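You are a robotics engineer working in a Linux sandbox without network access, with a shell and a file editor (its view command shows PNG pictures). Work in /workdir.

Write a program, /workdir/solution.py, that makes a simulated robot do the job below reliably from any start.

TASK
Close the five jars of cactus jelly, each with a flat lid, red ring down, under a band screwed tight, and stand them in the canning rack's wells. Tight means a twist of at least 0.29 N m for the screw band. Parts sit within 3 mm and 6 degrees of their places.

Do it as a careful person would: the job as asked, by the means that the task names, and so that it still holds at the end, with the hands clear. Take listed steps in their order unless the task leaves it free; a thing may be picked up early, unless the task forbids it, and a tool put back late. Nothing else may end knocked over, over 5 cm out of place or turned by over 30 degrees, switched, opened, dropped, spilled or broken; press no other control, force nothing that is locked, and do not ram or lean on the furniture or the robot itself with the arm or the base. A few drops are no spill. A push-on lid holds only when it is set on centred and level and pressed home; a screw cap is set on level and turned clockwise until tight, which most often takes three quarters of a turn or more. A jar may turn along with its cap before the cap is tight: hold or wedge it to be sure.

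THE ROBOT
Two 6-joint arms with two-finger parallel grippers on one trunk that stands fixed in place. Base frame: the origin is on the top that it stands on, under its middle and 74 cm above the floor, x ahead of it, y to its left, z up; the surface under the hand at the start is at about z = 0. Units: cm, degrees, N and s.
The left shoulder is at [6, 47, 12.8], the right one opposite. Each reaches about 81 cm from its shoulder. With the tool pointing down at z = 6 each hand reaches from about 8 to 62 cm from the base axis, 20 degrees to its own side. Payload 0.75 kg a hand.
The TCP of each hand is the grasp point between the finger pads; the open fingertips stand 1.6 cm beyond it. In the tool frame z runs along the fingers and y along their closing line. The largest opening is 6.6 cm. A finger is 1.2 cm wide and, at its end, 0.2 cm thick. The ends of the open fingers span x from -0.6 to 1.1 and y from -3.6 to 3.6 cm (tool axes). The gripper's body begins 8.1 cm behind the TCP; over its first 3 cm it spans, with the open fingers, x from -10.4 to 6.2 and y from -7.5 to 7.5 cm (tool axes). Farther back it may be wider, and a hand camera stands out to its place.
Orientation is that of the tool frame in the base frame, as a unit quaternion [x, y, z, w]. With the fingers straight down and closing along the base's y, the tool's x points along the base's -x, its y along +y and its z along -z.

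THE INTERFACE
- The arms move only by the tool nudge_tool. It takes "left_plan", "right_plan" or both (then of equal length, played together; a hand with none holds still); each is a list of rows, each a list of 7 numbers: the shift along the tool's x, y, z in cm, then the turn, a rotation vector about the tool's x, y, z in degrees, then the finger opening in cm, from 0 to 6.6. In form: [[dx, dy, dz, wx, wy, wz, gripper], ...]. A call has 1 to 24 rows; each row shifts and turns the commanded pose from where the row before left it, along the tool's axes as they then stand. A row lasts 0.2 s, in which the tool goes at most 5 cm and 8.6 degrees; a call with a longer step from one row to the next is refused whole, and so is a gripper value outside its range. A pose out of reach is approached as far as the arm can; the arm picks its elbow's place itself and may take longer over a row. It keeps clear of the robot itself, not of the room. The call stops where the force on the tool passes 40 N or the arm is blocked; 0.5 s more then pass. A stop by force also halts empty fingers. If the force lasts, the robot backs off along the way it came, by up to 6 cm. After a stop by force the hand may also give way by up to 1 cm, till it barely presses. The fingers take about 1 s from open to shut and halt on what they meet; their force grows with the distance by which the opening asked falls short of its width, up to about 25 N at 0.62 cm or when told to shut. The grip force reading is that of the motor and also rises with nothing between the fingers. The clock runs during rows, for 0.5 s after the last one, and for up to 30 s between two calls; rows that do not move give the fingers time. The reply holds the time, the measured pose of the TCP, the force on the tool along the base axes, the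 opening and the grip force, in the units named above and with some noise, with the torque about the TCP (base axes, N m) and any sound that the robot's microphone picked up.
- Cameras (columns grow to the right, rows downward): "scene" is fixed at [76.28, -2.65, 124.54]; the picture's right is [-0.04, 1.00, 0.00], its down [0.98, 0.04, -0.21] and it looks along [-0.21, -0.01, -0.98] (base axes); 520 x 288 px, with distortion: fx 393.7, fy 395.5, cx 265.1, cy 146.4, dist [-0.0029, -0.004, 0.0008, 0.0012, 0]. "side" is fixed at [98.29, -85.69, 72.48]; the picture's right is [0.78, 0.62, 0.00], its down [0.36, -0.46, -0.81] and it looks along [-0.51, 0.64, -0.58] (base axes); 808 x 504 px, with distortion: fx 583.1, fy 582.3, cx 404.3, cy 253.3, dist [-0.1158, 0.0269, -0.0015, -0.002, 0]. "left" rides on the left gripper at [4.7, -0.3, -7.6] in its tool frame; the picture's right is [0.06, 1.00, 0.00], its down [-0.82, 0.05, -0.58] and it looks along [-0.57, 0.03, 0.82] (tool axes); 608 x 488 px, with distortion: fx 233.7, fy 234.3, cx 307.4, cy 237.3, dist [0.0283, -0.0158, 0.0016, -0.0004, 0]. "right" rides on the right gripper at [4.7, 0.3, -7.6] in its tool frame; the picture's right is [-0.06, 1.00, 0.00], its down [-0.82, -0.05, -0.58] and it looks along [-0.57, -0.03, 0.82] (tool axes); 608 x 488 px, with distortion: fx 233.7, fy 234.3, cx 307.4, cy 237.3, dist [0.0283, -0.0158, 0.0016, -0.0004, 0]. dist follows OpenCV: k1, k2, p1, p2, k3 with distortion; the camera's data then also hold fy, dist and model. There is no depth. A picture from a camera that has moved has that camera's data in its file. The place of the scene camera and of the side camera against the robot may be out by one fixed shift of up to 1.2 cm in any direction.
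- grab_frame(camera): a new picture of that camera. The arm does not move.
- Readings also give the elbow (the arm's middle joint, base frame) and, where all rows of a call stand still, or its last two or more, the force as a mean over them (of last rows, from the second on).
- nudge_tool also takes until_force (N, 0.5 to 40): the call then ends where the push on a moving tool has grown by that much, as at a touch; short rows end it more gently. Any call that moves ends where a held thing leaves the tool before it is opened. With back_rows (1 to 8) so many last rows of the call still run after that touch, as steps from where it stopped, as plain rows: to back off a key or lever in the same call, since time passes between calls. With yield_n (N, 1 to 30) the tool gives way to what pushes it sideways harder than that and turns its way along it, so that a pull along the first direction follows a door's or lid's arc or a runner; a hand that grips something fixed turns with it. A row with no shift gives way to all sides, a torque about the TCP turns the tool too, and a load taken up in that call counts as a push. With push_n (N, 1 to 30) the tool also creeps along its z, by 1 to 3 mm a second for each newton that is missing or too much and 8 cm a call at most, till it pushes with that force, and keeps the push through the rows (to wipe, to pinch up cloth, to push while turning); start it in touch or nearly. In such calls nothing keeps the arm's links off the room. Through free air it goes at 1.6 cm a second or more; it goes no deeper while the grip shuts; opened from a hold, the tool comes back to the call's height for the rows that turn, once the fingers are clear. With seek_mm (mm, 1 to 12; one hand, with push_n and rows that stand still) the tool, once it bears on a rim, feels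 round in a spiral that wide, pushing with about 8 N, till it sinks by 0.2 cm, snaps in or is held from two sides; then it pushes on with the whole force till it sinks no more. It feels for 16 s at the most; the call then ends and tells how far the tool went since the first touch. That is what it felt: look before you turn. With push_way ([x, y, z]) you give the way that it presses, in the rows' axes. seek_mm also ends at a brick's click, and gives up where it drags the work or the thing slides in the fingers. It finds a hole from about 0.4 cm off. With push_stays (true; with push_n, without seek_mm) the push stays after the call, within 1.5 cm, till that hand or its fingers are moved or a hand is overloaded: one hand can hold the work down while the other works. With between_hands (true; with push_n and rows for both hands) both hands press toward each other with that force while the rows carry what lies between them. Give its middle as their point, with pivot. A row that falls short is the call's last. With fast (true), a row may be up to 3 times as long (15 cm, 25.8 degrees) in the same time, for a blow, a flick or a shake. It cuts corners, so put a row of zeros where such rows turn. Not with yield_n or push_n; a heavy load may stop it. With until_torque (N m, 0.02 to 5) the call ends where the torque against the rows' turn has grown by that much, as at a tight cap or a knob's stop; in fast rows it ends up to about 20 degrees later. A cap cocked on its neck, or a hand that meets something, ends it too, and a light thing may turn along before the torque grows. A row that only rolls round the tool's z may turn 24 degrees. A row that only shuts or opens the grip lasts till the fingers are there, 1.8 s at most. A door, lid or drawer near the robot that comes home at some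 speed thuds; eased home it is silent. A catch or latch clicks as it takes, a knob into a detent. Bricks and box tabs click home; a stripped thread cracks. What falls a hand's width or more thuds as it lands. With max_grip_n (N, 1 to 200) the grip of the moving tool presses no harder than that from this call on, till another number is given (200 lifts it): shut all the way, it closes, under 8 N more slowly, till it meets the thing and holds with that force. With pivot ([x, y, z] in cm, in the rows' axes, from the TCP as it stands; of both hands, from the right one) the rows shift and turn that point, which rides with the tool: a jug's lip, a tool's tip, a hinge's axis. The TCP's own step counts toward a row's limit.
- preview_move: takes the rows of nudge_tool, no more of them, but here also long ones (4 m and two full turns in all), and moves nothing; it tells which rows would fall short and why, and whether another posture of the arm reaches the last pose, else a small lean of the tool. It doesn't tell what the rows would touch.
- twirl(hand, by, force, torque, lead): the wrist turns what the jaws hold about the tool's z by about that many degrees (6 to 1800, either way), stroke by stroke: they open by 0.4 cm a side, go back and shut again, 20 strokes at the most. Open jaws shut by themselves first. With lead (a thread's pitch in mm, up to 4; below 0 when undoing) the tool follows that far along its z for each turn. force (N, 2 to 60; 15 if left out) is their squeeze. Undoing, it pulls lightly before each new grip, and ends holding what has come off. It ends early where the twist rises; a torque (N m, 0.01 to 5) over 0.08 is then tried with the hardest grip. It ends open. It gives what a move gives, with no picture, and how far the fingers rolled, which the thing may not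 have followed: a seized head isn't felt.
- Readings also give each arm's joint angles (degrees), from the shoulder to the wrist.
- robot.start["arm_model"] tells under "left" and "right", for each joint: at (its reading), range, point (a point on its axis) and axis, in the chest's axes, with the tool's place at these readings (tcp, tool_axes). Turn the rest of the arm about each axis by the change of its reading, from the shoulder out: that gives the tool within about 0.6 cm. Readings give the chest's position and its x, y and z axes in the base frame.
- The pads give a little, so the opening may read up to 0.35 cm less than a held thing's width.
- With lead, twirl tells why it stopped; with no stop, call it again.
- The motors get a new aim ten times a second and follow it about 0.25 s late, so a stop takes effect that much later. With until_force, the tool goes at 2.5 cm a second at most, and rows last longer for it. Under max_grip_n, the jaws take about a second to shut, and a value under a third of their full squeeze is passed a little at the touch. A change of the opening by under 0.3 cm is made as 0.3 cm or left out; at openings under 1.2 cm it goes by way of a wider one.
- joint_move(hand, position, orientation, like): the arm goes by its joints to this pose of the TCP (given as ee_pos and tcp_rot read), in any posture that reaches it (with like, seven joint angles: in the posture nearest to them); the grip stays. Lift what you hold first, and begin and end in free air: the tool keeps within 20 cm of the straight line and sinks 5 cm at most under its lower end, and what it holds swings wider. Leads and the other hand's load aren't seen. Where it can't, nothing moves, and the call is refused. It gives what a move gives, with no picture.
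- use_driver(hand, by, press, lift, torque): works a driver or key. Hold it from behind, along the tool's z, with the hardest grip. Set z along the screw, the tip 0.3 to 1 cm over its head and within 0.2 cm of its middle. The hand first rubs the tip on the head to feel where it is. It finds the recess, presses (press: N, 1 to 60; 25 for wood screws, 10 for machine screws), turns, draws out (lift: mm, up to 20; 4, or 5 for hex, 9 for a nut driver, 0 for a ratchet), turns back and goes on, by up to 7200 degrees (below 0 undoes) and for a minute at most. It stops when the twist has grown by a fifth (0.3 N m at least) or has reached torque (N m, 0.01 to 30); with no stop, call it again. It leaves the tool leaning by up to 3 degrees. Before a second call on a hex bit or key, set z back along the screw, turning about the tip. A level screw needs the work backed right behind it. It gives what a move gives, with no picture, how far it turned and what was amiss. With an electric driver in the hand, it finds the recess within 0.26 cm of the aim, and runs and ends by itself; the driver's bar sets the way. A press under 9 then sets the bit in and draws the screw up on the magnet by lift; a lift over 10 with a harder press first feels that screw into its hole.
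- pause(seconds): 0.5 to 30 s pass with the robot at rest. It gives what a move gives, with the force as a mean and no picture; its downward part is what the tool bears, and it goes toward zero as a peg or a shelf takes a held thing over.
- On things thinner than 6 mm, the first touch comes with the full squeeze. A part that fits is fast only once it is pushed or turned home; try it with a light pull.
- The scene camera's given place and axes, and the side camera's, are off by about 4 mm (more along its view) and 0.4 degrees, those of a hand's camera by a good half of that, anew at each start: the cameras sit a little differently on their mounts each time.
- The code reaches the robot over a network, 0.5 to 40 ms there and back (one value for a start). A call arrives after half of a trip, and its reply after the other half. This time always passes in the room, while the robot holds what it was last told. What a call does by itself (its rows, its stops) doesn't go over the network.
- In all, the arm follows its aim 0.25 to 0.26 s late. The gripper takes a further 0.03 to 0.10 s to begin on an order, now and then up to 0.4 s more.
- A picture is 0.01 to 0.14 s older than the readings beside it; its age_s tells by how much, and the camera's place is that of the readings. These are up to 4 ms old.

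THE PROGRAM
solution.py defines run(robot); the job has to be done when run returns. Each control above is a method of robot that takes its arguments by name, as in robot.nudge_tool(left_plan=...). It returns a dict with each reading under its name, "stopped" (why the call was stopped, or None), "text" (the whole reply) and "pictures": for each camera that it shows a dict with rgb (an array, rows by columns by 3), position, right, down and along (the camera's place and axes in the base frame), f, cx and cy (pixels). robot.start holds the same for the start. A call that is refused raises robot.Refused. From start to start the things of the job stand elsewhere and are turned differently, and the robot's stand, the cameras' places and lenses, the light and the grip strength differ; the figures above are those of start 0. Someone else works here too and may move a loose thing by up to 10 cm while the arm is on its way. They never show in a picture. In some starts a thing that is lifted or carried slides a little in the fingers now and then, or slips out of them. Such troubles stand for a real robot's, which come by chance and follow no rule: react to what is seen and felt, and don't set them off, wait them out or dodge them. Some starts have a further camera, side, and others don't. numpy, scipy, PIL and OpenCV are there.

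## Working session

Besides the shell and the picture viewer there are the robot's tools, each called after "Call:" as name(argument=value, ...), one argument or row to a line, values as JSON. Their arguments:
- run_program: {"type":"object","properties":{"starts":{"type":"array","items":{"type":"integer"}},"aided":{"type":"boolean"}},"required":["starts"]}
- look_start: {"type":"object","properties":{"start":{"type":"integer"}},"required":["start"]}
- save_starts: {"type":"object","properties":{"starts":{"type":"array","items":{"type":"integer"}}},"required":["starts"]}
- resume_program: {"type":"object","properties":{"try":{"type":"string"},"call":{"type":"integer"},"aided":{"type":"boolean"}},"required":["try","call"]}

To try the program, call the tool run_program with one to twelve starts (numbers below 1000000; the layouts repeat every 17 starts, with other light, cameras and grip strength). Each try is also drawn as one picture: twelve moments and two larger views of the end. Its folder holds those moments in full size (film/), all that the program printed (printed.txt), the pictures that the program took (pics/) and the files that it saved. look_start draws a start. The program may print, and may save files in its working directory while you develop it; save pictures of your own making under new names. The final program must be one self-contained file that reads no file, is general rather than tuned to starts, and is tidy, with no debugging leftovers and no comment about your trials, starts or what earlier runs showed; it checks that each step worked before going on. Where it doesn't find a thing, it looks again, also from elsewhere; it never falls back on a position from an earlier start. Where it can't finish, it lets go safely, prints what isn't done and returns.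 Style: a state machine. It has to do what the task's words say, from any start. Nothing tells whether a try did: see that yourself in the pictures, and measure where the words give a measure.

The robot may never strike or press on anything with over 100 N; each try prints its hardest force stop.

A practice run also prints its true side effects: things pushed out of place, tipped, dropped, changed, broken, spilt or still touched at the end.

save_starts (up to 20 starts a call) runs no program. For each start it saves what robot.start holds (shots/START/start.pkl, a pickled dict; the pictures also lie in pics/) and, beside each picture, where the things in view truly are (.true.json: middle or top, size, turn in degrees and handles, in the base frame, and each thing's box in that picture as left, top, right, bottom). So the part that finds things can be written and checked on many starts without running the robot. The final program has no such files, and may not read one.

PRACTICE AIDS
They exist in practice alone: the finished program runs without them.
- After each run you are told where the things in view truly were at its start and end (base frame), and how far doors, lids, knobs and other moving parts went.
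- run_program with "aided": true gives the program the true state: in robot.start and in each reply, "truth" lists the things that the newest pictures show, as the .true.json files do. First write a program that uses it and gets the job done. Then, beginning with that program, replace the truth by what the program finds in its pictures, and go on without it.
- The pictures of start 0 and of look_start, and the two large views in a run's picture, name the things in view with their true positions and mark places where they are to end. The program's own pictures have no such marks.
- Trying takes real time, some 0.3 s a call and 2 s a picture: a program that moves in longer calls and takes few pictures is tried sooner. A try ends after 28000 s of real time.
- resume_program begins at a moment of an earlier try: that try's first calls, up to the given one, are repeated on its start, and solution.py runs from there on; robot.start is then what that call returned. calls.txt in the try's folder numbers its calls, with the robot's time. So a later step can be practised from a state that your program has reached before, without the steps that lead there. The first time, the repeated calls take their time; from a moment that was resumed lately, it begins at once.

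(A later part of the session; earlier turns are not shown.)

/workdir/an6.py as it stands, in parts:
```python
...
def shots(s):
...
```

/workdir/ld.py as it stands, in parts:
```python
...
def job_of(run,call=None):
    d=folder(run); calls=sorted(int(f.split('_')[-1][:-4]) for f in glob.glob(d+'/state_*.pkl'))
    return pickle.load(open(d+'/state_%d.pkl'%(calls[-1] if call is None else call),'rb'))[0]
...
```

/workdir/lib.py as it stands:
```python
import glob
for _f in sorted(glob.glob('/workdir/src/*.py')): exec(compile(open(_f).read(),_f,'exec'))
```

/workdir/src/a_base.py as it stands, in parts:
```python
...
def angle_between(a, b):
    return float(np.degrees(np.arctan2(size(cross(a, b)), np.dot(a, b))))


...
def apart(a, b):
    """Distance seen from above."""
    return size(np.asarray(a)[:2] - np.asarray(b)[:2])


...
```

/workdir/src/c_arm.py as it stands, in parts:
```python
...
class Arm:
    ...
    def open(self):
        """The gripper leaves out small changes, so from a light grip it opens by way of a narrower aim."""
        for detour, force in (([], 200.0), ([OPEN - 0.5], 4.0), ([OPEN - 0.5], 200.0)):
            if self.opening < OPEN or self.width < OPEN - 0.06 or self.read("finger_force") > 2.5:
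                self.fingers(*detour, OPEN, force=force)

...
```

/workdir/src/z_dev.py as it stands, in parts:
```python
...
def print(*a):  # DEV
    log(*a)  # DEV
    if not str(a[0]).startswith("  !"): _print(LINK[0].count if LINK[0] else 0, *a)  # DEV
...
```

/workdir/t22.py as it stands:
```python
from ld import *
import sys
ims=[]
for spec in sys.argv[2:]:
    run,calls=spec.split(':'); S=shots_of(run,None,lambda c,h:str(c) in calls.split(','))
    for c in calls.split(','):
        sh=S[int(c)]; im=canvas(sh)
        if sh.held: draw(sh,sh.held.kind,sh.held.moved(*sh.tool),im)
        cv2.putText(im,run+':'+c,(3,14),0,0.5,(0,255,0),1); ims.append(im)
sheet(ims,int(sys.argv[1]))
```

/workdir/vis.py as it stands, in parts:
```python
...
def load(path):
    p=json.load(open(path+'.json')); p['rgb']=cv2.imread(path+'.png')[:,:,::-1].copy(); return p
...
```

```bash
cd /workdir && show(){ awk -v a=$2 -v b=$3 '$1>=a && $1<=b' runs/074_start$1/log.txt | cut -c1-190; echo; }; show 8 543 596; show 1 545 620 | grep -v "==" | cut -c1-110 | sed -n 1,75p
```

```text
543 work shows band off 0.29 rise 0.33 lean 0.5
543 top band [41.7   9.52 11.15] lean 0.5 q 0.69 1.00 | true [41.5, 9.7, 10.2] d [ 0.2  -0.18  0.12] tilt 0
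543 == inspect_closed_jar t 835 real 1494
545 work shows band off 0.00 rise 0.34 lean 1.1
545 top band [41.7   9.52 11.16] lean 1.1 q 0.70 1.00 | true [41.5, 9.7, 10.2] d [ 0.21 -0.19  0.13] tilt 0
545 plan [('0.25', 2, 'l', 62), ('0.38', 4, 'r', 32), ('0.24', 2, 'l', 62), ('0.18', 3, 'r', 32), ('0.27', 2, 'l', 54), ('0.58', 1, 'l', 54)]
545 == take_closed_jar t 836 real 1502
549 well 2 [46.46 -9.7   3.65] moved [0.03 0.35 0.  ] [-0.01  0.06  0.14] {1: 0.63, 2: 0.4, 3: 0.49, 4: 0.44}
552 closed [-0.07 -0.06 -0.13] q 0.59 0.82
554 closed [ 0.05 -0.   -0.01] q 0.57 0.84
561 at [0.   0.03 0.03] [-0.6 -1.8  4.2]
563 == stow t 865 real 1533
565   ! 565 ["row 3 (row 3: the arm can't take that pose from this posture; short by 1.2 cm and 1.0 degrees)"]
566   ! 566 ["row 9 (row 9: the arm can't take that pose from this posture; short by 0.6 cm and 0.0 degrees)"]
567   ! 567 ["row 4 (row 4: the arm can't take that pose from this posture; short by 3.4 cm and 1.0 degrees)"]
573 probe [ 0.06 -0.08  0.  ] foot [-9.4  22.86 -0.35] F [-7.1  6.6 -3.6] 6.19
577   ! 577 ["row 3 (row 3: the arm can't take that pose from this posture; short by 2.3 cm and 1.0 degrees)"]
584 probe [ 0.35 -0.49  0.  ] foot [-8.4  19.55 -0.38] F [-4.7  6.5 -2.6] 6.19
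588   ! 588 ['row 22 (row 22: joint 4 at its end (1 is at the shoulder); short by 0.5 cm and 0.0 degrees)']
594 probe [-0.2   0.28 -0.  ] foot [-8.91 22.49 -0.46] F [-4.8  5.9 -3.4] 6.19

553   roll -162  8 e [-0.02 -0.07  0.14] F [-2.3  0.7 10.7] T [ 0.14  0.14 -0.05] 
554   roll -162 18 e [-0.02 -0.08  0.14] F [ 1.6 -2.1 20. ] T [-0.01  0.13  0.02] 
555   roll -132 18 e [-0.11 -0.11  0.09] F [ 0.2 -1.5 20.4] T [-0.15  0.   -0.16] 
556   roll -102 18 e [-0.19 -0.1   0.07] F [-2.8  1.6 17.3] T [ 0.09  0.01 -0.13] 
557   roll  -72 18 e [-0.26 -0.05  0.02] F [-3.9  3.1 17.8] T [ 0.16 -0.01 -0.18] 
558   roll  -42 18 e [-0.28  0.02 -0.02] F [-4.8  4.9 18.3] T [ 0.12 -0.06 -0.13] 
559   roll  -12 18 e [-0.18  0.09 -0.06] F [-0.8  0.  21.5] T [-0.37  0.18 -0.28] 
560   roll   -2 28 e [-0.06  0.07 -0.04] F [-9.9  6.4 26.7] T [-0.34 -0.1  -0.38] 
561   roll    8 28 e [-0.03  0.11 -0.04] F [-7.   5.3 27.5] T [-0.32 -0.02 -0.35] 
562   roll   18 28 e [ 0.05  0.03 -0.06] F [-2.9  0.8 29.6] T [-0.02  0.15 -0.39] 
563   roll   28 28 e [ 0.07  0.04 -0.07] F [-6.3  5.1 27.7] T [-0.18 -0.01 -0.41] 
564   roll   38 28 e [ 0.08 -0.13 -0.07] F [ 2.2 -3.5 32.4] T [ 0.23  0.19 -0.37] 
565   roll   48 28 e [-0.04 -0.3  -0.06] F [-2.1  0.  26.8] T [-0.05 -0.03 -0.3 ] 
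566   roll   58 28 e [-0.17 -0.5  -0.06] F [ 1.2 -4.9 29.7] T [ 0.06  0.   -0.33] 
567   roll   68 28 e [-0.29 -0.41 -0.06] F [ 4.5 -8.6 33. ] T [ 0.28  0.28 -0.43] 
568   roll   78 28 e [-0.43 -0.5  -0.05] F [ 4.7 -9.7 32.8] T [ 0.21  0.2  -0.4 ] 
569   roll   78  0 e [ 0.41  0.29 -0.03] F [ 5.8 -5.1  0.5] T [ 0.14  0.   -0.13] 
570 twists [0.13 0.23 0.2  0.24 0.26 0.22 0.15 0.18 0.28 0.25] 0.15095973295377724
573 work shows band off 0.08 rise 0.38 lean 0.4
573 top band [40.13 10.59 11.17] lean 0.4 q 0.71 1.00 | true [39.9, 10.7, 10.2] d [ 0.23 -0.12  0.14] tilt 0
576 band [ 0.04 -0.24  0.04] 0.8128342245989305
581   roll -162  8 e [ 0.15 -0.16  0.07] F [ 3.8 -2.6 12.9] T [-0.22  0.03  0.02] 
582   roll -162 18 e [ 0.14 -0.16  0.06] F [-0.5 -0.5 16.6] T [ 0.02  0.23 -0.04] 
583   roll -132 18 e [-0.08 -0.17  0.06] F [-0.3 -2.5 19.6] T [ 0.03  0.17 -0.35] 
584   roll -122 28 e [-0.3  -0.34  0.06] F [-2.5 -0.4 28.2] T [ 0.    0.06 -0.35] 
585   roll -112 28 e [-0.42 -0.39  0.06] F [ 2.8 -5.7 31.3] T [-0.27 -0.04 -0.32] 
586   roll -102 28 e [-0.46 -0.3   0.03] F [-3.1 -0.8 29.4] T [-0.02  0.01 -0.37] 
587   roll  -92 28 e [-0.5  -0.22  0.07] F [-8.9  4.  25.8] T [ 0.3  -0.02 -0.3 ] 
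588   roll  -82 28 e [-0.33 -0.04  0.05] F [-7.8  2.7 27.5] T [-0.05 -0.09 -0.44] 
589   roll  -72 28 e [-0.33  0.04  0.06] F [-9.8  4.7 26.1] T [-0.13 -0.1  -0.4 ] 
590   roll  -62 28 e [-0.07  0.16  0.06] F [-8.4  4.9 27.2] T [ 0.03 -0.1  -0.31] 
591   roll  -52 28 e [-0.02  0.17  0.05] F [-7.5  4.1 28.6] T [-0.3  -0.01 -0.39] 
592   roll  -42 28 e [0.13 0.26 0.05] F [-6.8  3.6 30.6] T [-0.28  0.03 -0.44] 
593   roll  -42  0 e [0.44 0.28 0.08] F [-3.9  3.1 -2. ] T [ 0.02  0.04 -0.08] 
594 twists [0.2  0.2  0.17 0.22 0.15 0.29 0.25 0.16 0.24 0.29] 0.15095973295377724
597 work shows band off 0.06 rise 0.40 lean 0.2
597 top band [40.11 10.65 11.19] lean 0.2 q 0.73 1.00 | true [39.9, 10.8, 10.2] d [ 0.22 -0.15  0.16] tilt 0
601 band [ 0.02 -0.21 -0.01] 0.8449197860962567
610   roll -162  8 e [-0.15  0.13  0.09] F [-0.4 -0.1 12.3] T [-0.26  0.19  0.03] 
611   roll -162 18 e [-0.15  0.13  0.09] F [-0.8 -0.5 22. ] T [-0.25  0.1   0.02] 
612   roll -132 18 e [0.04 0.3  0.08] F [-1.2  1.1 20.1] T [ 0.19  0.11 -0.34] 
613   roll -122 32 e [0.18 0.48 0.09] F [-7.9  8.  30. ] T [ 0.55  0.17 -0.41] 
614   roll -112 32 e [0.37 0.71 0.09] F [-9.1 11.4 32.6] T [ 0.66  0.05 -0.32] 
615   roll -112  0 e [-0.19 -0.15  0.27] F [-4.3  4.7 -1.2] T [-0.09  0.01 -0.06] 
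616 twists [0.19 0.26 0.17] 0.15095973295377724
619 work shows band off 0.02 rise 0.42 lean 0.1
619 top band [40.11 10.67 11.21] lean 0.1 q 0.72 1.00 | true [39.9, 10.8, 10.2] d [ 0.21 -0.13  0.18] tilt 0
```

```bash
cd /workdir && show(){ awk -v a=$2 -v b=$3 '$1>=a && $1<=b' runs/074_start$1/log.txt | grep -v "  roll" | cut -c1-330; echo; }; show 3 812 845; sed -n 826,838p runs/074_start3/calls.txt; show 3 495 501;  show 3 925 945; grep -h "plan\|probe\|down\| at " runs/074_start{1,2,3,5}/log.txt | grep -v "at \[.*\[ *-\?[0-9]\.[0-9] *-[0-9].*-[0-9]\.[0-9]\]" | cut -c1-170
```

```text
814 == inspect_closed_jar t 1214 real 1978
817 work shows band off 0.06 rise 0.38 lean 1.3
817 top band [ 47.8  -11.18  10.78] lean 1.3 q 0.64 1.00 | true [47.6, -11.0, 10.0] d [ 0.22 -0.18 -0.05] tilt 0
817 plan [('0.00', 3, 'r', 32), ('0.42', 0, 'l', 72), ('0.18', 2, 'l', 32), ('0.34', 1, 'l', 32)]
819 == next_step t 1226 real 1997
819 == take_jar t 1226 real 1997
821 examine jar [ 51.   -49.07  10.4 ] lean 1.3 q 0.98 1.00 | true [50.8, -49.0, 5.8] d [ 0.31 -0.06 -0.2 ] tilt 0
824 examine jar [ 51.08 -49.04  10.45] lean 0.5 q 0.69 1.00 | true [50.8, -49.0, 5.8] d [ 0.31 -0.07 -0.15] tilt 0
825   ! 825 ["row 4 (row 4: the arm can't take that pose from this posture; short by 0.4 cm and 0.0 degrees)"]
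826   ! 826 ["row 1 (row 1: the arm can't take that pose from this posture; short by 0.6 cm and 1.0 degrees)"]
831   ! 831 ["row 1 (row 1: the arm can't take that pose from this posture; short by 0.6 cm and 1.0 degrees)"]
832 hold jar q 0.19 0.78 moved [0.46 0.45 0.06] 5.9 w 6.49 29.2 ahead/up [0.89 2.08] True
832 hold jar q 0.55 0.88 moved [1.15 0.74 0.35] 7.8 w 6.49 29.2 ahead/up [1.58 2.37] True
832 hold jar [ 52.18 -48.3   10.81] lean 7.7 q 0.55 0.88 | true [51.7, -48.8, 6.1] d [ 0.18 -0.07 -0.05] tilt 8
832 == bring_jar t 1244 real 2020
833   ! tight route right -0.35
835   ! stop 835 ['right_ee_pos: [57.66, -29.26, 25.59]', 'right_contact_force: [1.1, 1.0, 0.6]', 'right_gripper_width: 5.59', 'right_elbow: [15.01, -44.21, 41.9]', "right joints allow a turn about the tool's z of: [180.0, -170.0]", 'stopped in row 14 (right hand): the held thing left the tool; the commanded pose is now the meas
835 Trouble: stopped in row 14 (right hand): the held thing left the tool
835 == regroup t 1255 real 2035
836 == take_stock t 1256 real 2036

826 1239.1 s nudge_tool
827 1240.0 s nudge_tool
828 1240.7 s nudge_tool
829 1242.5 s nudge_tool
830 1243.5 s nudge_tool
831 1244.3 s nudge_tool
832 1244.3 s grab_frame
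833 1245.9 s joint_move
834 1251.2 s nudge_tool
835 1255.0 s nudge_tool
836 1255.9 s nudge_tool
837 1259.1 s nudge_tool
838 1261.6 s nudge_tool
496 examine band [36.92 37.6   2.92] lean 2.4 q 0.64 1.00 | true [36.3, 37.6, 1.8] d [ 0.61 -0.03  0.29] tilt 0
500   ! stop 500 ['left_ee_pos: [35.57, 34.92, 5.88]', 'left_contact_force: [-1.6, 1.0, 1.0]', 'left_gripper_width: 2.6', 'left_elbow: [8.59, 46.0, 43.3]', "left joints allow a turn about the tool's z of: [180.0, -170.0]", 'stopped in row 5 (left hand): the force on the tool passed its limit at 59 N (the readings are from after 
500 Trouble: stopped in row 5 (left hand): the force on the tool passed its limit at 59 N (the readings are from after the stop)
500 == regroup t 760 real 1313

936 at [-0.05  0.17  0.14] [ 7.7 -6.9  1.8]
939 Trouble: the lid does not sit in the fingers as it should
939 == regroup t 1409 real 2265
941 == take_stock t 1412 real 2269
943 work shows jar off 1.64 rise -0.04 lean 0.9
943 top jar [40.94 15.19 10.65] lean 0.9 q 0.88 1.00 | true [40.5, 15.2, 5.8] d [ 0.51 -0.04  0.05] tilt 0

108   ! stop 108 ['left_ee_pos: [56.47, 16.32, 8.96]', 'left_contact_force: [-4.0, 2.4, -0.6]', 'left_gripper_width: 6.59', 'left_elbow: [25.79, 35.49, 33.1]', "left join
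108 Trouble: stopped in row 1 (left hand): the force on the tool passed its limit at 45 N (the readings are from after the stop)
169 at [-0.01 -0.08 -0.08] [10.5 -5.5 -3.7]
200 at [-0.    0.12  0.09] [ 6.1 -6.   3.8]
384 plan [('0.34', 0, 'l', 72), ('0.22', 2, 'l', 54), ('0.37', 4, 'r', 32), ('0.22', 2, 'l', 54), ('0.18', 3, 'r', 32), ('0.26', 2, 'l', 54), ('0.57', 1, 'l', 44)]
405 at [-0.01 -0.13  0.45] [-2.8  4.3  9.2]
416 probe [ 0.07 -0.07  0.  ] foot [ 0.18  0.01 -1.58] F [ 2.1 -2.  -0.5] 6.23
417 down [ 0.08 -0.04 -0.04] F [ 2.8 -3.   0.8]
423 plan [('0.00', 0, 'r', 62), ('0.22', 2, 'l', 54), ('0.38', 4, 'r', 32), ('0.22', 2, 'l', 54), ('0.19', 3, 'r', 32), ('0.27', 2, 'l', 54), ('0.56', 1, 'l', 44)]
463 at [-0.17 -0.08 -0.03] [16.1 -9.6 -2.2]
642   ! stop 642 ['left_ee_pos: [40.45, 11.52, 12.75]', 'left_contact_force: [3.0, -3.1, 2.1]', 'left_gripper_width: 6.31', 'left_elbow: [20.49, 32.71, 35.7]', "left join
642 Trouble: stopped in row 2 (left hand): the force on the tool passed its limit at 44 N (the readings are from after the stop)
230 at [-0.12 -0.11  0.22] [13.7 -8.7 -2.8]
369 at [-0.11 -0.04 -0.04] [ 7.9 -7.9  0. ]
474 plan [('0.26', 1, 'r', 62), ('0.42', 0, 'r', 54), ('0.35', 4, 'r', 54), ('0.42', 3, 'r', 54), ('0.57', 2, 'l', 44)]
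498 at [-0.14 -0.05 -0.1 ] [0.7 2.4 2.6]
510 probe [0.08 0.06 0.  ] foot [ 0.09  0.09 -1.47] F [ 2.2  1.4 -0.4] 6.19
511 down [-0.    0.06 -0.07] F [ 2.8  0.5 -0.8]
517 plan [('0.00', 1, 'r', 62), ('0.42', 0, 'r', 54), ('0.35', 4, 'r', 54), ('0.42', 3, 'r', 54), ('0.57', 2, 'l', 44)]
555 at [0.15 0.08 0.17] [14.8 -6.  -2.4]
661 plan [('0.29', 2, 'l', 44), ('0.42', 0, 'r', 54), ('0.30', 3, 'r', 54), ('0.74', 4, 'r', 54)]
679 at [-0.02 -0.02  0.18] [ 1.7 -1.3  3.2]
687 probe [ 0.1  -0.03  0.  ] foot [-0.01  0.04 -1.69] F [ 3.7 -2.8 -0.8] 6.19
688 down [ 0.16 -0.08  0.09] F [  7.  -10.5   4. ]
695 plan [('0.00', 2, 'l', 44), ('0.42', 0, 'r', 54), ('0.30', 3, 'r', 54), ('0.72', 4, 'r', 54)]
735 at [ 0.04 -0.01  0.09] [12.9 -1.9 -1.5]
833 plan [('0.33', 3, 'r', 54), ('0.42', 0, 'r', 54), ('0.72', 4, 'r', 54)]
849 at [-0.06 -0.13 -0.06] [1.9 1.7 3. ]
861 probe [0.05 0.09 0.  ] foot [ 0.22  0.09 -1.38] F [ 1.1  1.5 -0.7] 6.19
862 down [-0.01  0.13 -0.03] F [-0.9  1.   1.4]
869 plan [('0.00', 3, 'r', 32), ('0.43', 0, 'r', 54), ('0.76', 4, 'r', 54)]
907 at [ 0.06 -0.05  0.09] [12.2 -1.4 -2.3]
1015 plan [('0.45', 0, 'r', 54), ('0.76', 4, 'r', 54)]
1035 at [-0.01 -0.05 -0.19] [1.5 1.4 2.3]
1047 probe [0.09 0.04 0.  ] foot [ 0.07  0.16 -1.28] F [ 2.1  1.8 -0.3] 6.19
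1048 down [ 0.06  0.05 -0.06] F [-1.3 -1.9  0.5]
1054 plan [('0.00', 0, 'r', 54), ('0.76', 4, 'r', 54)]
209 plan [('0.17', 2, 'l', 32), ('0.18', 4, 'r', 32), ('0.42', 0, 'l', 72), ('0.17', 2, 'l', 32), ('0.19', 3, 'r', 32), ('0.18', 2, 'l', 32), ('0.38', 1, 'l', 32)]
227 at [-0.01 -0.02 -0.07] [ 0.7 -1.5  3.1]
239 probe [ 0.06 -0.08  0.  ] foot [ 0.13 -0.05 -1.52] F [ 1.  -1.3 -1.6] 6.12
240 down [ 0.17 -0.08 -0.11] F [ 0.7 -0.9  1. ]
246 plan [('0.19', 4, 'r', 32), ('0.42', 0, 'l', 72), ('0.17', 2, 'l', 32), ('0.19', 3, 'r', 32), ('0.18', 2, 'l', 32), ('0.40', 1, 'l', 32)]
263 at [ 0.07 -0.01  0.08] [1.  0.5 2.4]
271 probe [0.08 0.06 0.  ] foot [-0.03  0.06 -1.88] F [ 4.   2.9 -1.5] 6.14
272 down [ 0.12  0.07 -0.09] F [4.4 3.5 2. ]
278 plan [('0.00', 4, 'r', 44), ('0.43', 0, 'l', 72), ('0.17', 2, 'l', 32), ('0.19', 3, 'r', 32), ('0.18', 2, 'l', 32), ('0.40', 1, 'l', 32)]
316 at [0.02 0.05 0.08] [10.  -4.5 -2.2]
474 at [ 0.07 -0.17  0.22] [11.6 -7.4 -0.9]
500   ! stop 500 ['left_ee_pos: [35.57, 34.92, 5.88]', 'left_contact_force: [-1.6, 1.0, 1.0]', 'left_gripper_width: 2.6', 'left_elbow: [8.59, 46.0, 43.3]', "left joints a
500 Trouble: stopped in row 5 (left hand): the force on the tool passed its limit at 59 N (the readings are from after the stop)
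544   ! stop 544 ['left_ee_pos: [35.3, 34.65, 4.35]', 'left_contact_force: [0.0, 0.2, 1.5]', 'left_gripper_width: 2.58', 'left_elbow: [9.81, 45.4, 43.1]', "left joints al
544 Trouble: stopped in row 1 (left hand): the force on the tool passed its limit at 41 N (the readings are from after the stop)
588   ! stop 588 ['left_ee_pos: [36.66, 35.11, 4.93]', 'left_contact_force: [-2.3, 1.2, 3.5]', 'left_gripper_width: 2.6', 'left_elbow: [10.3, 45.18, 43.0]', "left joints 
588 Trouble: stopped in row 5 (left hand): the force on the tool passed its limit at 45 N (the readings are from after the stop)
745 plan [('0.17', 2, 'l', 32), ('0.19', 3, 'r', 32), ('0.43', 0, 'l', 72), ('0.18', 2, 'l', 32), ('0.40', 1, 'l', 32)]
763 at [ 0.04 -0.01 -0.04] [ 1.4 -1.9  3.9]
772 probe [ 0.06 -0.08  0.  ] foot [ 0.19 -0.21 -1.34] F [ 1.4 -1.2 -1. ] 6.12
773 down [ 0.12 -0.02 -0.01] F [ 1.  -0.8 -0.3]
779 plan [('0.19', 3, 'r', 32), ('0.42', 0, 'l', 72), ('0.18', 2, 'l', 32), ('0.38', 1, 'l', 32)]
802 at [0.01 0.08 0.03] [1.2 0.6 3.2]
809 probe [0.1  0.02 0.  ] foot [-0.01  0.09 -1.6 ] F [-1.2 -1.3 -1.8] 6.16
810 down [-0.09  0.01 -0.06] F [ 1.7  1.2 -0.3]
817 plan [('0.00', 3, 'r', 32), ('0.42', 0, 'l', 72), ('0.18', 2, 'l', 32), ('0.34', 1, 'l', 32)]
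936 at [-0.05  0.17  0.14] [ 7.7 -6.9  1.8]
986 at [ 0.17 -0.05  0.33] [9.9 0.  1.1]
1089 plan [('0.18', 2, 'l', 32), ('0.42', 0, 'l', 72), ('0.34', 1, 'l', 32)]
1106 at [-0.    0.08 -0.02] [ 1.6 -0.4  3.6]
1115 probe [ 0.05 -0.09  0.  ] foot [-0.05  0.09 -1.8 ] F [-3.5  3.2 -1.3] 6.12
1116 down [-0.02  0.05 -0.13] F [ 2.5 -1.9 -2.8]
1122 plan [('0.00', 2, 'l', 32), ('0.42', 0, 'l', 72), ('0.38', 1, 'l', 32)]
296 at [0.02 0.02 0.12] [14.1 -9.5 -2.1]
443 plan [('0.19', 1, 'l', 44), ('0.18', 4, 'r', 32), ('0.19', 1, 'l', 44), ('0.19', 3, 'r', 32), ('0.19', 1, 'l', 44), ('0.32', 0, 'r', 44), ('0.21', 1, 'l', 44), ('0.50
461 at [-0.06  0.03 -0.08] [ 0.1 -2.2  2.9]
468 probe [ 0.06 -0.08  0.  ] foot [ 0.23  0.03 -1.45] F [ 1.7 -0.8 -0.7] 6.2
469 down [ 0.09 -0.02  0.04] F [ 0.7 -1.2  2.6]
476 plan [('0.18', 4, 'r', 32), ('0.19', 1, 'l', 44), ('0.19', 3, 'r', 32), ('0.19', 1, 'l', 44), ('0.35', 0, 'r', 44), ('0.25', 2, 'l', 44), ('0.46', 1, 'l', 32)]
490 at [ 0.1  -0.14 -0.03] [1.6 1.2 3.7]
502 probe [0.08 0.05 0.  ] foot [ 0.25  0.14 -1.43] F [ 0.4  1.3 -0.3] 6.22
503 down [0.33 0.16 0.38] F [ 0.3 -0.9  4.9]
510 plan [('0.00', 4, 'r', 32), ('0.19', 1, 'l', 44), ('0.19', 3, 'r', 32), ('0.19', 1, 'l', 44), ('0.34', 0, 'r', 44), ('0.25', 2, 'l', 44), ('0.46', 1, 'l', 32)]
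547 at [ 0.09 -0.08  0.1 ] [13.7 -5.6 -2.5]
649 plan [('0.19', 1, 'l', 44), ('0.19', 3, 'r', 32), ('0.19', 1, 'l', 44), ('0.34', 0, 'r', 44), ('0.25', 2, 'l', 44), ('0.46', 1, 'l', 32)]
664 at [ 0.03 -0.05 -0.07] [ 1.3 -0.6  2.6]
676 probe [ 0.06 -0.08  0.  ] foot [ 0.44  0.   -1.32] F [ 2.3 -1.5 -1.2] 6.16
677 down [ 0.09 -0.06  0.07] F [-2.5  2.8  1. ]
684 plan [('0.19', 3, 'r', 32), ('0.19', 1, 'l', 44), ('0.35', 0, 'r', 44), ('0.26', 2, 'l', 44), ('0.46', 1, 'l', 32)]
702 at [ 0.17 -0.12  0.25] [1.2 1.7 4. ]
714 probe [0.09 0.04 0.  ] foot [ 0.1   0.14 -1.47] F [ 0.7  0.3 -0.8] 6.2
715 down [0.06 0.1  0.19] F [-1.1 -2.6  5.1]
722 plan [('0.00', 3, 'r', 32), ('0.19', 1, 'l', 44), ('0.33', 0, 'r', 44), ('0.21', 1, 'l', 44), ('0.50', 2, 'l', 44)]
759 at [ 0.05 -0.    0.08] [12.1 -4.1 -2.5]
865 plan [('0.19', 1, 'l', 44), ('0.33', 0, 'r', 44), ('0.21', 1, 'l', 44), ('0.50', 2, 'l', 44)]
884 at [ 0.    0.   -0.05] [ 0.4 -2.3  3.6]
893 probe [ 0.06 -0.08  0.  ] foot [ 0.11 -0.11 -1.56] F [ 2.2  0.  -1.2] 6.16
894 down [ 0.22 -0.11  0.07] F [ 1.5 -3.7  3.9]
900 plan [('0.30', 0, 'r', 44), ('0.22', 1, 'l', 44), ('0.46', 2, 'l', 44)]
921 at [ 0.3  -0.09  0.59] [-1.2 -2.6  5.6]
933 probe [0.08 0.06 0.  ] foot [ 0.05 -0.09 -1.67] F [-3.5 -4.3 -3.5] 6.22
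934 down [0.1  0.09 0.28] F [1.2 0.8 1.2]
940 plan [('0.00', 0, 'r', 44), ('0.22', 1, 'l', 44), ('0.46', 2, 'l', 44)]
```

```bash
cd /workdir && grep -c "  ! [0-9]" runs/074_start*/log.txt runs/062_start*/log.txt; cat t35.py t37.py t39.py; cat > t41.py <<'E'
from ld import *
job=job_of('074_start3',51)
print(job.right.model.limits.T, job.right.model.points, job.right.model.tool[0])
for run in sorted(glob.glob('runs/074*'))+sorted(glob.glob('runs/062*')):
    last=None
    for s in pickle.load(open(run+'/shots.pkl','rb')):
        if s[1]=='right' and s[10] and s[10][0]=='jar':
            print(run[5:],s[0],'d %.0f'%apart(s[4][0],job.right.shoulder),'pitch %.0f'%angle_between(s[4][1][:,2],-UP),s[5].round(), end=' | ' if last is None or s[0]-last>25 else '\n'); last=s[0]
    print()
E
OMP_NUM_THREADS=1 python t41.py
```

```text
runs/074_start1/log.txt:0
runs/074_start2/log.txt:2
runs/074_start3/log.txt:3
runs/074_start5/log.txt:0
runs/074_start6/log.txt:0
runs/074_start8/log.txt:9
runs/062_start1/log.txt:2
runs/062_start2/log.txt:0
runs/062_start3/log.txt:1
runs/062_start5/log.txt:2
runs/062_start6/log.txt:0
runs/062_start8/log.txt:3
from ld import *
import sys
class R: pass
def setup(n):
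    s=pickle.load(open('shots/%d/start.pkl'%n,'rb')); robot=R(); robot.start=s
    job=Job(robot)
    tr=json.load(open(glob.glob('shots/%d/pics/*scene*.true.json'%n)[0]))
    return job,s,tr
if __name__=='__main__':
  job,s,tr=setup(0); print([t for t in (tr['things'] if isinstance(tr,dict) else tr) if 'rack' in t['name']])
  job=job_of('062_start1',314); arm=job.right
  G=np.array([1.88,0,-3.44]); c=np.array([39.48,10.06,11.31]); r=attitude(arm.facing(c),55)
  for h in (4.5,0,-1.8):
    q=arm.posture(G,c+h*UP,r); print(q, job.room.card_distance(arm.bulk(q)))
  print(job.room.card.origin,job.room.card.yaw)
from t35 import *
d=float(sys.argv[1]); G=np.array([0.88+0.2*d,0,1.56-d])
def best(job,arm,foot,pitch,offs=(0,10,-10,20,-20)):
    out=[]
    for off in offs:
        r=attitude(arm.facing(foot)+off,pitch); drop=max((r@(G-[0.88,0,1.56]))[2],0)
        qs=[arm.posture(G,foot+h*UP,r) for h in (8.4,10.02+drop+1.0)]
        if all(q is not None for q in qs): out.append((min(job.room.card_distance(arm.bulk(q)) for q in qs),off,qs[0]))
    return max(out,key=lambda o:min(o[0],3)-0.01*abs(o[1])) if out else None
def layout(n):
    job,s,tr=setup(n); room=job.room
    t=[t for t in (tr['things'] if isinstance(tr,dict) else tr) if 'rack' in t['name']][0]
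    room.shift(at_height(t['centre'],0)-room.rack.origin); room.rack=Spot(*t['centre'][:2],t['yaw']+18)
    return job,s,tr
if __name__=='__main__':
  for n in range(17):
    job,s,tr=layout(n); room=job.room
    st=room.mat.world(np.array([3.8,3.8,1.0])-np.array([*MAT_SIZE,0])/2)
    st2=room.mat.world(np.array([8.8,3.8,1.0])-np.array([*MAT_SIZE,0])/2)
    for name,foot in [('st',st),('s5',st2)]+[('w%d'%k,at_height(w,0.8)) for k,w in enumerate(wells_of(room.rack))]:
        if apart(foot,job.right.shoulder)<64: continue
        line='L%-2d %s '%(n,name)
        for arm in job.arms:
            line+=' | %s %.0f '%(arm.hand[0],apart(foot,arm.shoulder))
            for pitch in (55,65,75,85):
                if arm is job.left and name[0]=='s': continue
                b=best(job,arm,foot,pitch); line+=' %11s'%('-' if b is None else '%.1f/%d/%d'%(min(b[0],9),b[1],b[2][4]))
        print(line)
import sys; sys.argv=['',5]
from t37 import *
import time, lib
lib.log=lambda *a: print(*a)
for n in range(17):
    job,s,tr=layout(n); room=job.room
    for t in (tr['things'] if isinstance(tr,dict) else tr):
        if t['name']=='jelly jar' and t['tilt']<20: room.parts.append(Part('jar',at_height(t['centre'],10.6)))
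    room.forget(job.waiting_jars()[0])
    job.station=room.mat.world(np.array([3.8,3.8,1.0])-np.array([*MAT_SIZE,0])/2)
    t=time.time(); print('L%d'%n,end=' '); job.next_move(Part('closed jar',job.station+10.02*UP),None)
print(time.time()-t)
[[-175. -104.    2. -175. -105. -175.]
 [ 175.   70.  178.  175.  126.  175.]] [[  5.99 -47.     7.99]
 [  5.99 -47.    12.79]
 [ 18.22 -29.36  34.58]
 [ 29.38 -13.29  38.7 ]
 [ 34.95  -5.24  40.76]
 [ 34.79  -5.44  30.29]] [34.65 -5.62 20.8 ]
074_start1 88 d 45 pitch 50 [ -1.   1. 123.  67.  24. -83.] | 074_start1 93 d 66 pitch 50 [60. 33. 72.  1. 24.  1.]
074_start1 147 d 30 pitch 50 [ -6. -27. 149.  66.  34. -90.] | 074_start1 152 d 65 pitch 50 [60. 32. 74.  0. 22.  1.]
074_start1 441 d 56 pitch 49 [ -0.  16. 101.  -1.  12.   4.] | 074_start1 446 d 65 pitch 53 [60. 31. 78.  1. 16.  2.]

074_start2 123 d 43 pitch 40 [ 17.  -3. 121.  24.  26. -38.] | 074_start2 128 d 68 pitch 40 [57. 44. 49. -1. 47. -3.]
074_start2 533 d 53 pitch 40 [14. 13. 99. -2. 28. -2.] | 074_start2 538 d 68 pitch 40 [57. 46. 45. -1. 50. -2.]
074_start2 711 d 33 pitch 40 [  9. -23. 141.   1.  23.  -5.] | 074_start2 716 d 68 pitch 40 [57. 46. 45. -2. 50. -2.]
074_start2 881 d 61 pitch 40 [-1. 29. 76. -1. 37. -2.] | 074_start2 886 d 68 pitch 40 [57. 45. 46. -3. 49. -2.]
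074_start2 1070 d 34 pitch 40 [-10. -21. 139.  -0.  23.  -3.] | 074_start2 1075 d 68 pitch 40 [56. 44. 47.  1. 49. -1.]

074_start3 102 d 46 pitch 50 [ 20.   2. 121.  68.  25. -87.] | 074_start3 107 d 71 pitch 54 [ 57.  46.  52.  24.  31. -31.]
074_start3 293 d 58 pitch 50 [18. 19. 96.  3. 15. -4.] | 074_start3 298 d 72 pitch 50 [ 57.  50.  42.  18.  40. -24.]
074_start3 453 d 34 pitch 50 [ 18. -18. 143.  70.  31. -96.] | 074_start3 458 d 72 pitch 52 [ 57.  48.  46.  19.  36. -27.]
074_start3 832 d 44 pitch 49 [ -4.   0. 130.  67.   2. -68.] | 074_start3 881 d 55 pitch 49 [ -1.  14. 105.   0.  12.  -2.] | 074_start3 886 d 71 pitch 52 [ 56.  46.  49.  19.  35. -27.]

074_start5 78 d 56 pitch 40 [17. 19. 91. -1. 29.  3.] | 074_start5 83 d 66 pitch 40 [60. 39. 57. -1. 42.  3.]
074_start5 203 d 36 pitch 40 [  4. -14. 132.  40.  33. -60.] | 074_start5 208 d 67 pitch 45 [59. 38. 56.  1. 41.  2.]
074_start5 273 d 54 pitch 40 [-11.  17.  94.  31.  37. -47.] | 074_start5 278 d 67 pitch 40 [60. 40. 56. -0. 43.  3.]
074_start5 522 d 32 pitch 40 [ -9. -25. 142.  -2.  23.   3.] | 074_start5 527 d 66 pitch 40 [60. 39. 57. -1. 43.  4.]
074_start5 737 d 42 pitch 39 [ -9.  -5. 123.  -1.  22.   3.] | 074_start5 742 d 66 pitch 41 [60. 39. 59.  0. 41.  4.]

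074_start6 86 d 55 pitch 39 [10. 18. 93. -2. 27. -6.] | 074_start6 91 d 66 pitch 39 [62. 39. 58. -1. 41. -6.]
074_start6 188 d 46 pitch 40 [ -2.   3. 113.  33.  30. -61.] | 074_start6 193 d 66 pitch 40 [62. 38. 59. -2. 40. -6.]
074_start6 259 d 32 pitch 40 [-10. -21. 139.  38.  33. -69.] | 074_start6 264 d 66 pitch 41 [63. 37. 60. -2. 38. -6.]
074_start6 327 d 46 pitch 40 [-15.   3. 113.  33.  30. -61.] | 074_start6 332 d 66 pitch 45 [62. 36. 59. -2. 37. -5.]
074_start6 551 d 61 pitch 40 [-4. 28. 77. -3. 33. -5.] | 074_start6 556 d 66 pitch 43 [61. 37. 58. -2. 40. -5.]

074_start8 96 d 54 pitch 39 [17. 15. 98.  5. 29.  2.] | 074_start8 101 d 66 pitch 40 [58. 38. 59.  3. 44.  2.]
074_start8 159 d 39 pitch 39 [  8.  -9. 127.  43.  34. -59.] | 074_start8 164 d 66 pitch 40 [57. 38. 59.  4. 44.  2.]
074_start8 357 d 63 pitch 40 [10. 33. 70.  4. 40.  2.] | 074_start8 362 d 65 pitch 40 [57. 37. 61.  4. 43.  3.]
074_start8 681 d 49 pitch 39 [-15.   9. 106.  38.  35. -51.] | 074_start8 686 d 66 pitch 45 [57. 35. 59.  5. 43.  2.]
074_start8 690 d 67 pitch 49 [57. 34. 62.  5. 36.  3.]
074_start8 694 d 66 pitch 57 [57. 31. 72.  3. 21.  4.]
074_start8 698 d 66 pitch 57 [57. 30. 73.  2. 21.  5.]
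074_start8 702 d 67 pitch 60 [57. 30. 75. -0. 16.  6.]
074_start8 706 d 67 pitch 60 [57. 30. 75.  0. 16.  6.]
074_start8 711 d 66 pitch 64 [ 46.  36.  68.  69.  39. -79.]
074_start8 714 d 67 pitch 64 [ 47.  35.  69.  69.  38. -79.]

062_start1 87 d 45 pitch 50 [ -1.   0. 123.  66.  23. -83.] | 062_start1 92 d 66 pitch 50 [60. 33. 73.  2. 22.  0.]
062_start1 386 d 30 pitch 50 [ -6. -27. 149.  66.  34. -90.] | 062_start1 391 d 66 pitch 51 [60. 33. 73.  0. 22.  2.]
062_start1 456 d 56 pitch 50 [ -9.  19.  97.  55.  27. -69.] | 062_start1 461 d 66 pitch 50 [60. 33. 72.  2. 23. -0.]
062_start1 1243 d 32 pitch 50 [-14. -27. 150.   0.   7.  -0.] | 062_start1 1248 d 65 pitch 50 [60. 33. 74. -0. 22.  2.]
062_start1 1633 d 41 pitch 50 [-22.  -6. 131.  70.  27. -89.] | 062_start1 1638 d 66 pitch 54 [60. 31. 72.  1. 22.  1.]
062_start1 1642 d 66 pitch 56 [60. 30. 75.  2. 17.  0.]
062_start1 1646 d 66 pitch 58 [60. 30. 76.  2. 14.  0.]
062_start1 1650 d 66 pitch 59 [60. 31. 75.  0. 14.  1.]
062_start1 1654 d 67 pitch 60 [60. 31. 75. -0. 13.  1.]
062_start1 1660 d 68 pitch 61 [ 62.  34.  70. -28.  16.  34.]

062_start2 101 d 43 pitch 40 [ 22.  -4. 122.  -2.  22.  -2.] | 062_start2 106 d 69 pitch 40 [56. 48. 40. -4. 52. -1.]
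062_start2 288 d 53 pitch 40 [  7.  16.  96.  30.  36. -51.] | 062_start2 293 d 70 pitch 41 [56. 51. 36. -2. 53. -2.]
062_start2 521 d 33 pitch 40 [  9. -24. 141.   5.  24. -10.] | 062_start2 564 d 61 pitch 40 [  5.  31.  72. -28.  44.  39.] | 062_start2 569 d 69 pitch 39 [56. 51. 35. -2. 56. -2.]

062_start3 91 d 58 pitch 50 [18. 20. 96.  2. 15. -3.] | 062_start3 96 d 72 pitch 51 [ 57.  50.  44.  19.  37. -25.]

062_start5 96 d 56 pitch 40 [17. 18. 92. -1. 29.  3.] | 062_start5 101 d 67 pitch 40 [60. 41. 55. -1. 44.  3.]
062_start5 345 d 36 pitch 40 [ 16. -17. 135.  -0.  21.   3.] | 062_start5 350 d 67 pitch 40 [ 58.  42.  52.  11.  46. -15.]
062_start5 583 d 52 pitch 40 [  4.  12. 102.  -2.  26.   4.] | 062_start5 588 d 67 pitch 39 [ 58.  43.  51.   9.  48. -14.]

062_start6 84 d 55 pitch 40 [10. 18. 93. -2. 27. -6.] | 062_start6 89 d 66 pitch 39 [62. 39. 58. -1. 41. -5.]
062_start6 305 d 46 pitch 40 [  7.   1. 116.  -2.  20.  -5.] | 062_start6 310 d 65 pitch 40 [62. 37. 62.  1. 39. -7.]
062_start6 560 d 32 pitch 40 [  3. -25. 141.  -1.  21.  -7.] | 062_start6 565 d 65 pitch 41 [62. 37. 62.  1. 37. -6.]
062_start6 747 d 46 pitch 40 [ -7.   1. 116.  -1.  21.  -6.] | 062_start6 752 d 65 pitch 39 [62. 38. 60.  1. 41. -7.]
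062_start6 1058 d 61 pitch 39 [-11.  31.  72.  22.  42. -46.] | 062_start6 1063 d 65 pitch 39 [63. 38. 59. -1. 41. -6.]

062_start8 98 d 54 pitch 40 [17. 14. 98.  4. 29.  2.] | 062_start8 103 d 66 pitch 39 [57. 38. 58.  3. 45.  2.]
062_start8 432 d 39 pitch 40 [ 19. -12. 131.   4.  23.   3.] | 062_start8 437 d 65 pitch 40 [57. 37. 62.  3. 43.  3.]
062_start8 672 d 63 pitch 39 [  4.  35.  65.  29.  48. -37.] | 062_start8 677 d 65 pitch 38 [57. 37. 60.  6. 46.  1.]
062_start8 1031 d 49 pitch 40 [-12.   8. 108.  27.  29. -31.] | 062_start8 1036 d 66 pitch 40 [57. 37. 60.  5. 44.  1.]
```

```bash
cd /workdir && grep -h "left the tool" runs/0[4-7]*/log.txt | grep Trouble | head; grep -l "left the tool" runs/0*/log.txt; grep grab runs/074_start3/calls.txt | awk '$1>360 && $1<400' | tr '\n' ' '; grep grab runs/074_start2/calls.txt | awk '$1>185 && $1<230' | tr '\n' ' '; OMP_NUM_THREADS=1 python t22.py 3 074_start3:367,379,389,395,397 074_start2:192 2>&1 | tail -3
```

```text
173 Trouble: stopped in row 1 (left hand): the held thing left the tool
329 Trouble: stopped in row 4 (right hand): the held thing left the tool
580 Trouble: stopped in row 15 (left hand): the held thing left the tool
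727 Trouble: stopped in row 1 (left hand): the held thing left the tool
1076 Trouble: stopped in row 3 (right hand): the held thing left the tool
1574 Trouble: stopped in row 4 (right hand): the held thing left the tool
229 Trouble: stopped in row 10 (right hand): the held thing left the tool
474 Trouble: stopped in row 6 (right hand): the held thing left the tool
523 Trouble: stopped in row 17 (right hand): the held thing left the tool
143 Trouble: stopped in row 4 (left hand): the held thing left the tool
runs/058_start1/log.txt
runs/062_start1/log.txt
runs/062_start2/log.txt
runs/062_start3/log.txt
runs/062_start5/log.txt
runs/062_start8/log.txt
runs/063_start6/log.txt
runs/064_start1/log.txt
runs/065_start1/log.txt
runs/068_start1/log.txt
runs/074_start3/log.txt
361 573.2 s grab_frame 367 580.5 s grab_frame 369 582.6 s grab_frame 379 592.2 s grab_frame 381 595.0 s grab_frame 384 598.1 s grab_frame 389 602.6 s grab_frame 395 609.9 s grab_frame 397 612.1 s grab_frame 399 614.5 s grab_frame 186 282.5 s grab_frame 192 290.3 s grab_frame 194 293.2 s grab_frame 206 307.0 s grab_frame 208 309.7 s grab_frame 210 312.4 s grab_frame 212 315.2 s grab_frame 214 318.6 s grab_frame 216 321.1 s grab_frame 218 324.1 s grab_frame 220 328.1 s grab_frame 223 333.2 s grab_frame 225 336.4 s grab_frame 
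```

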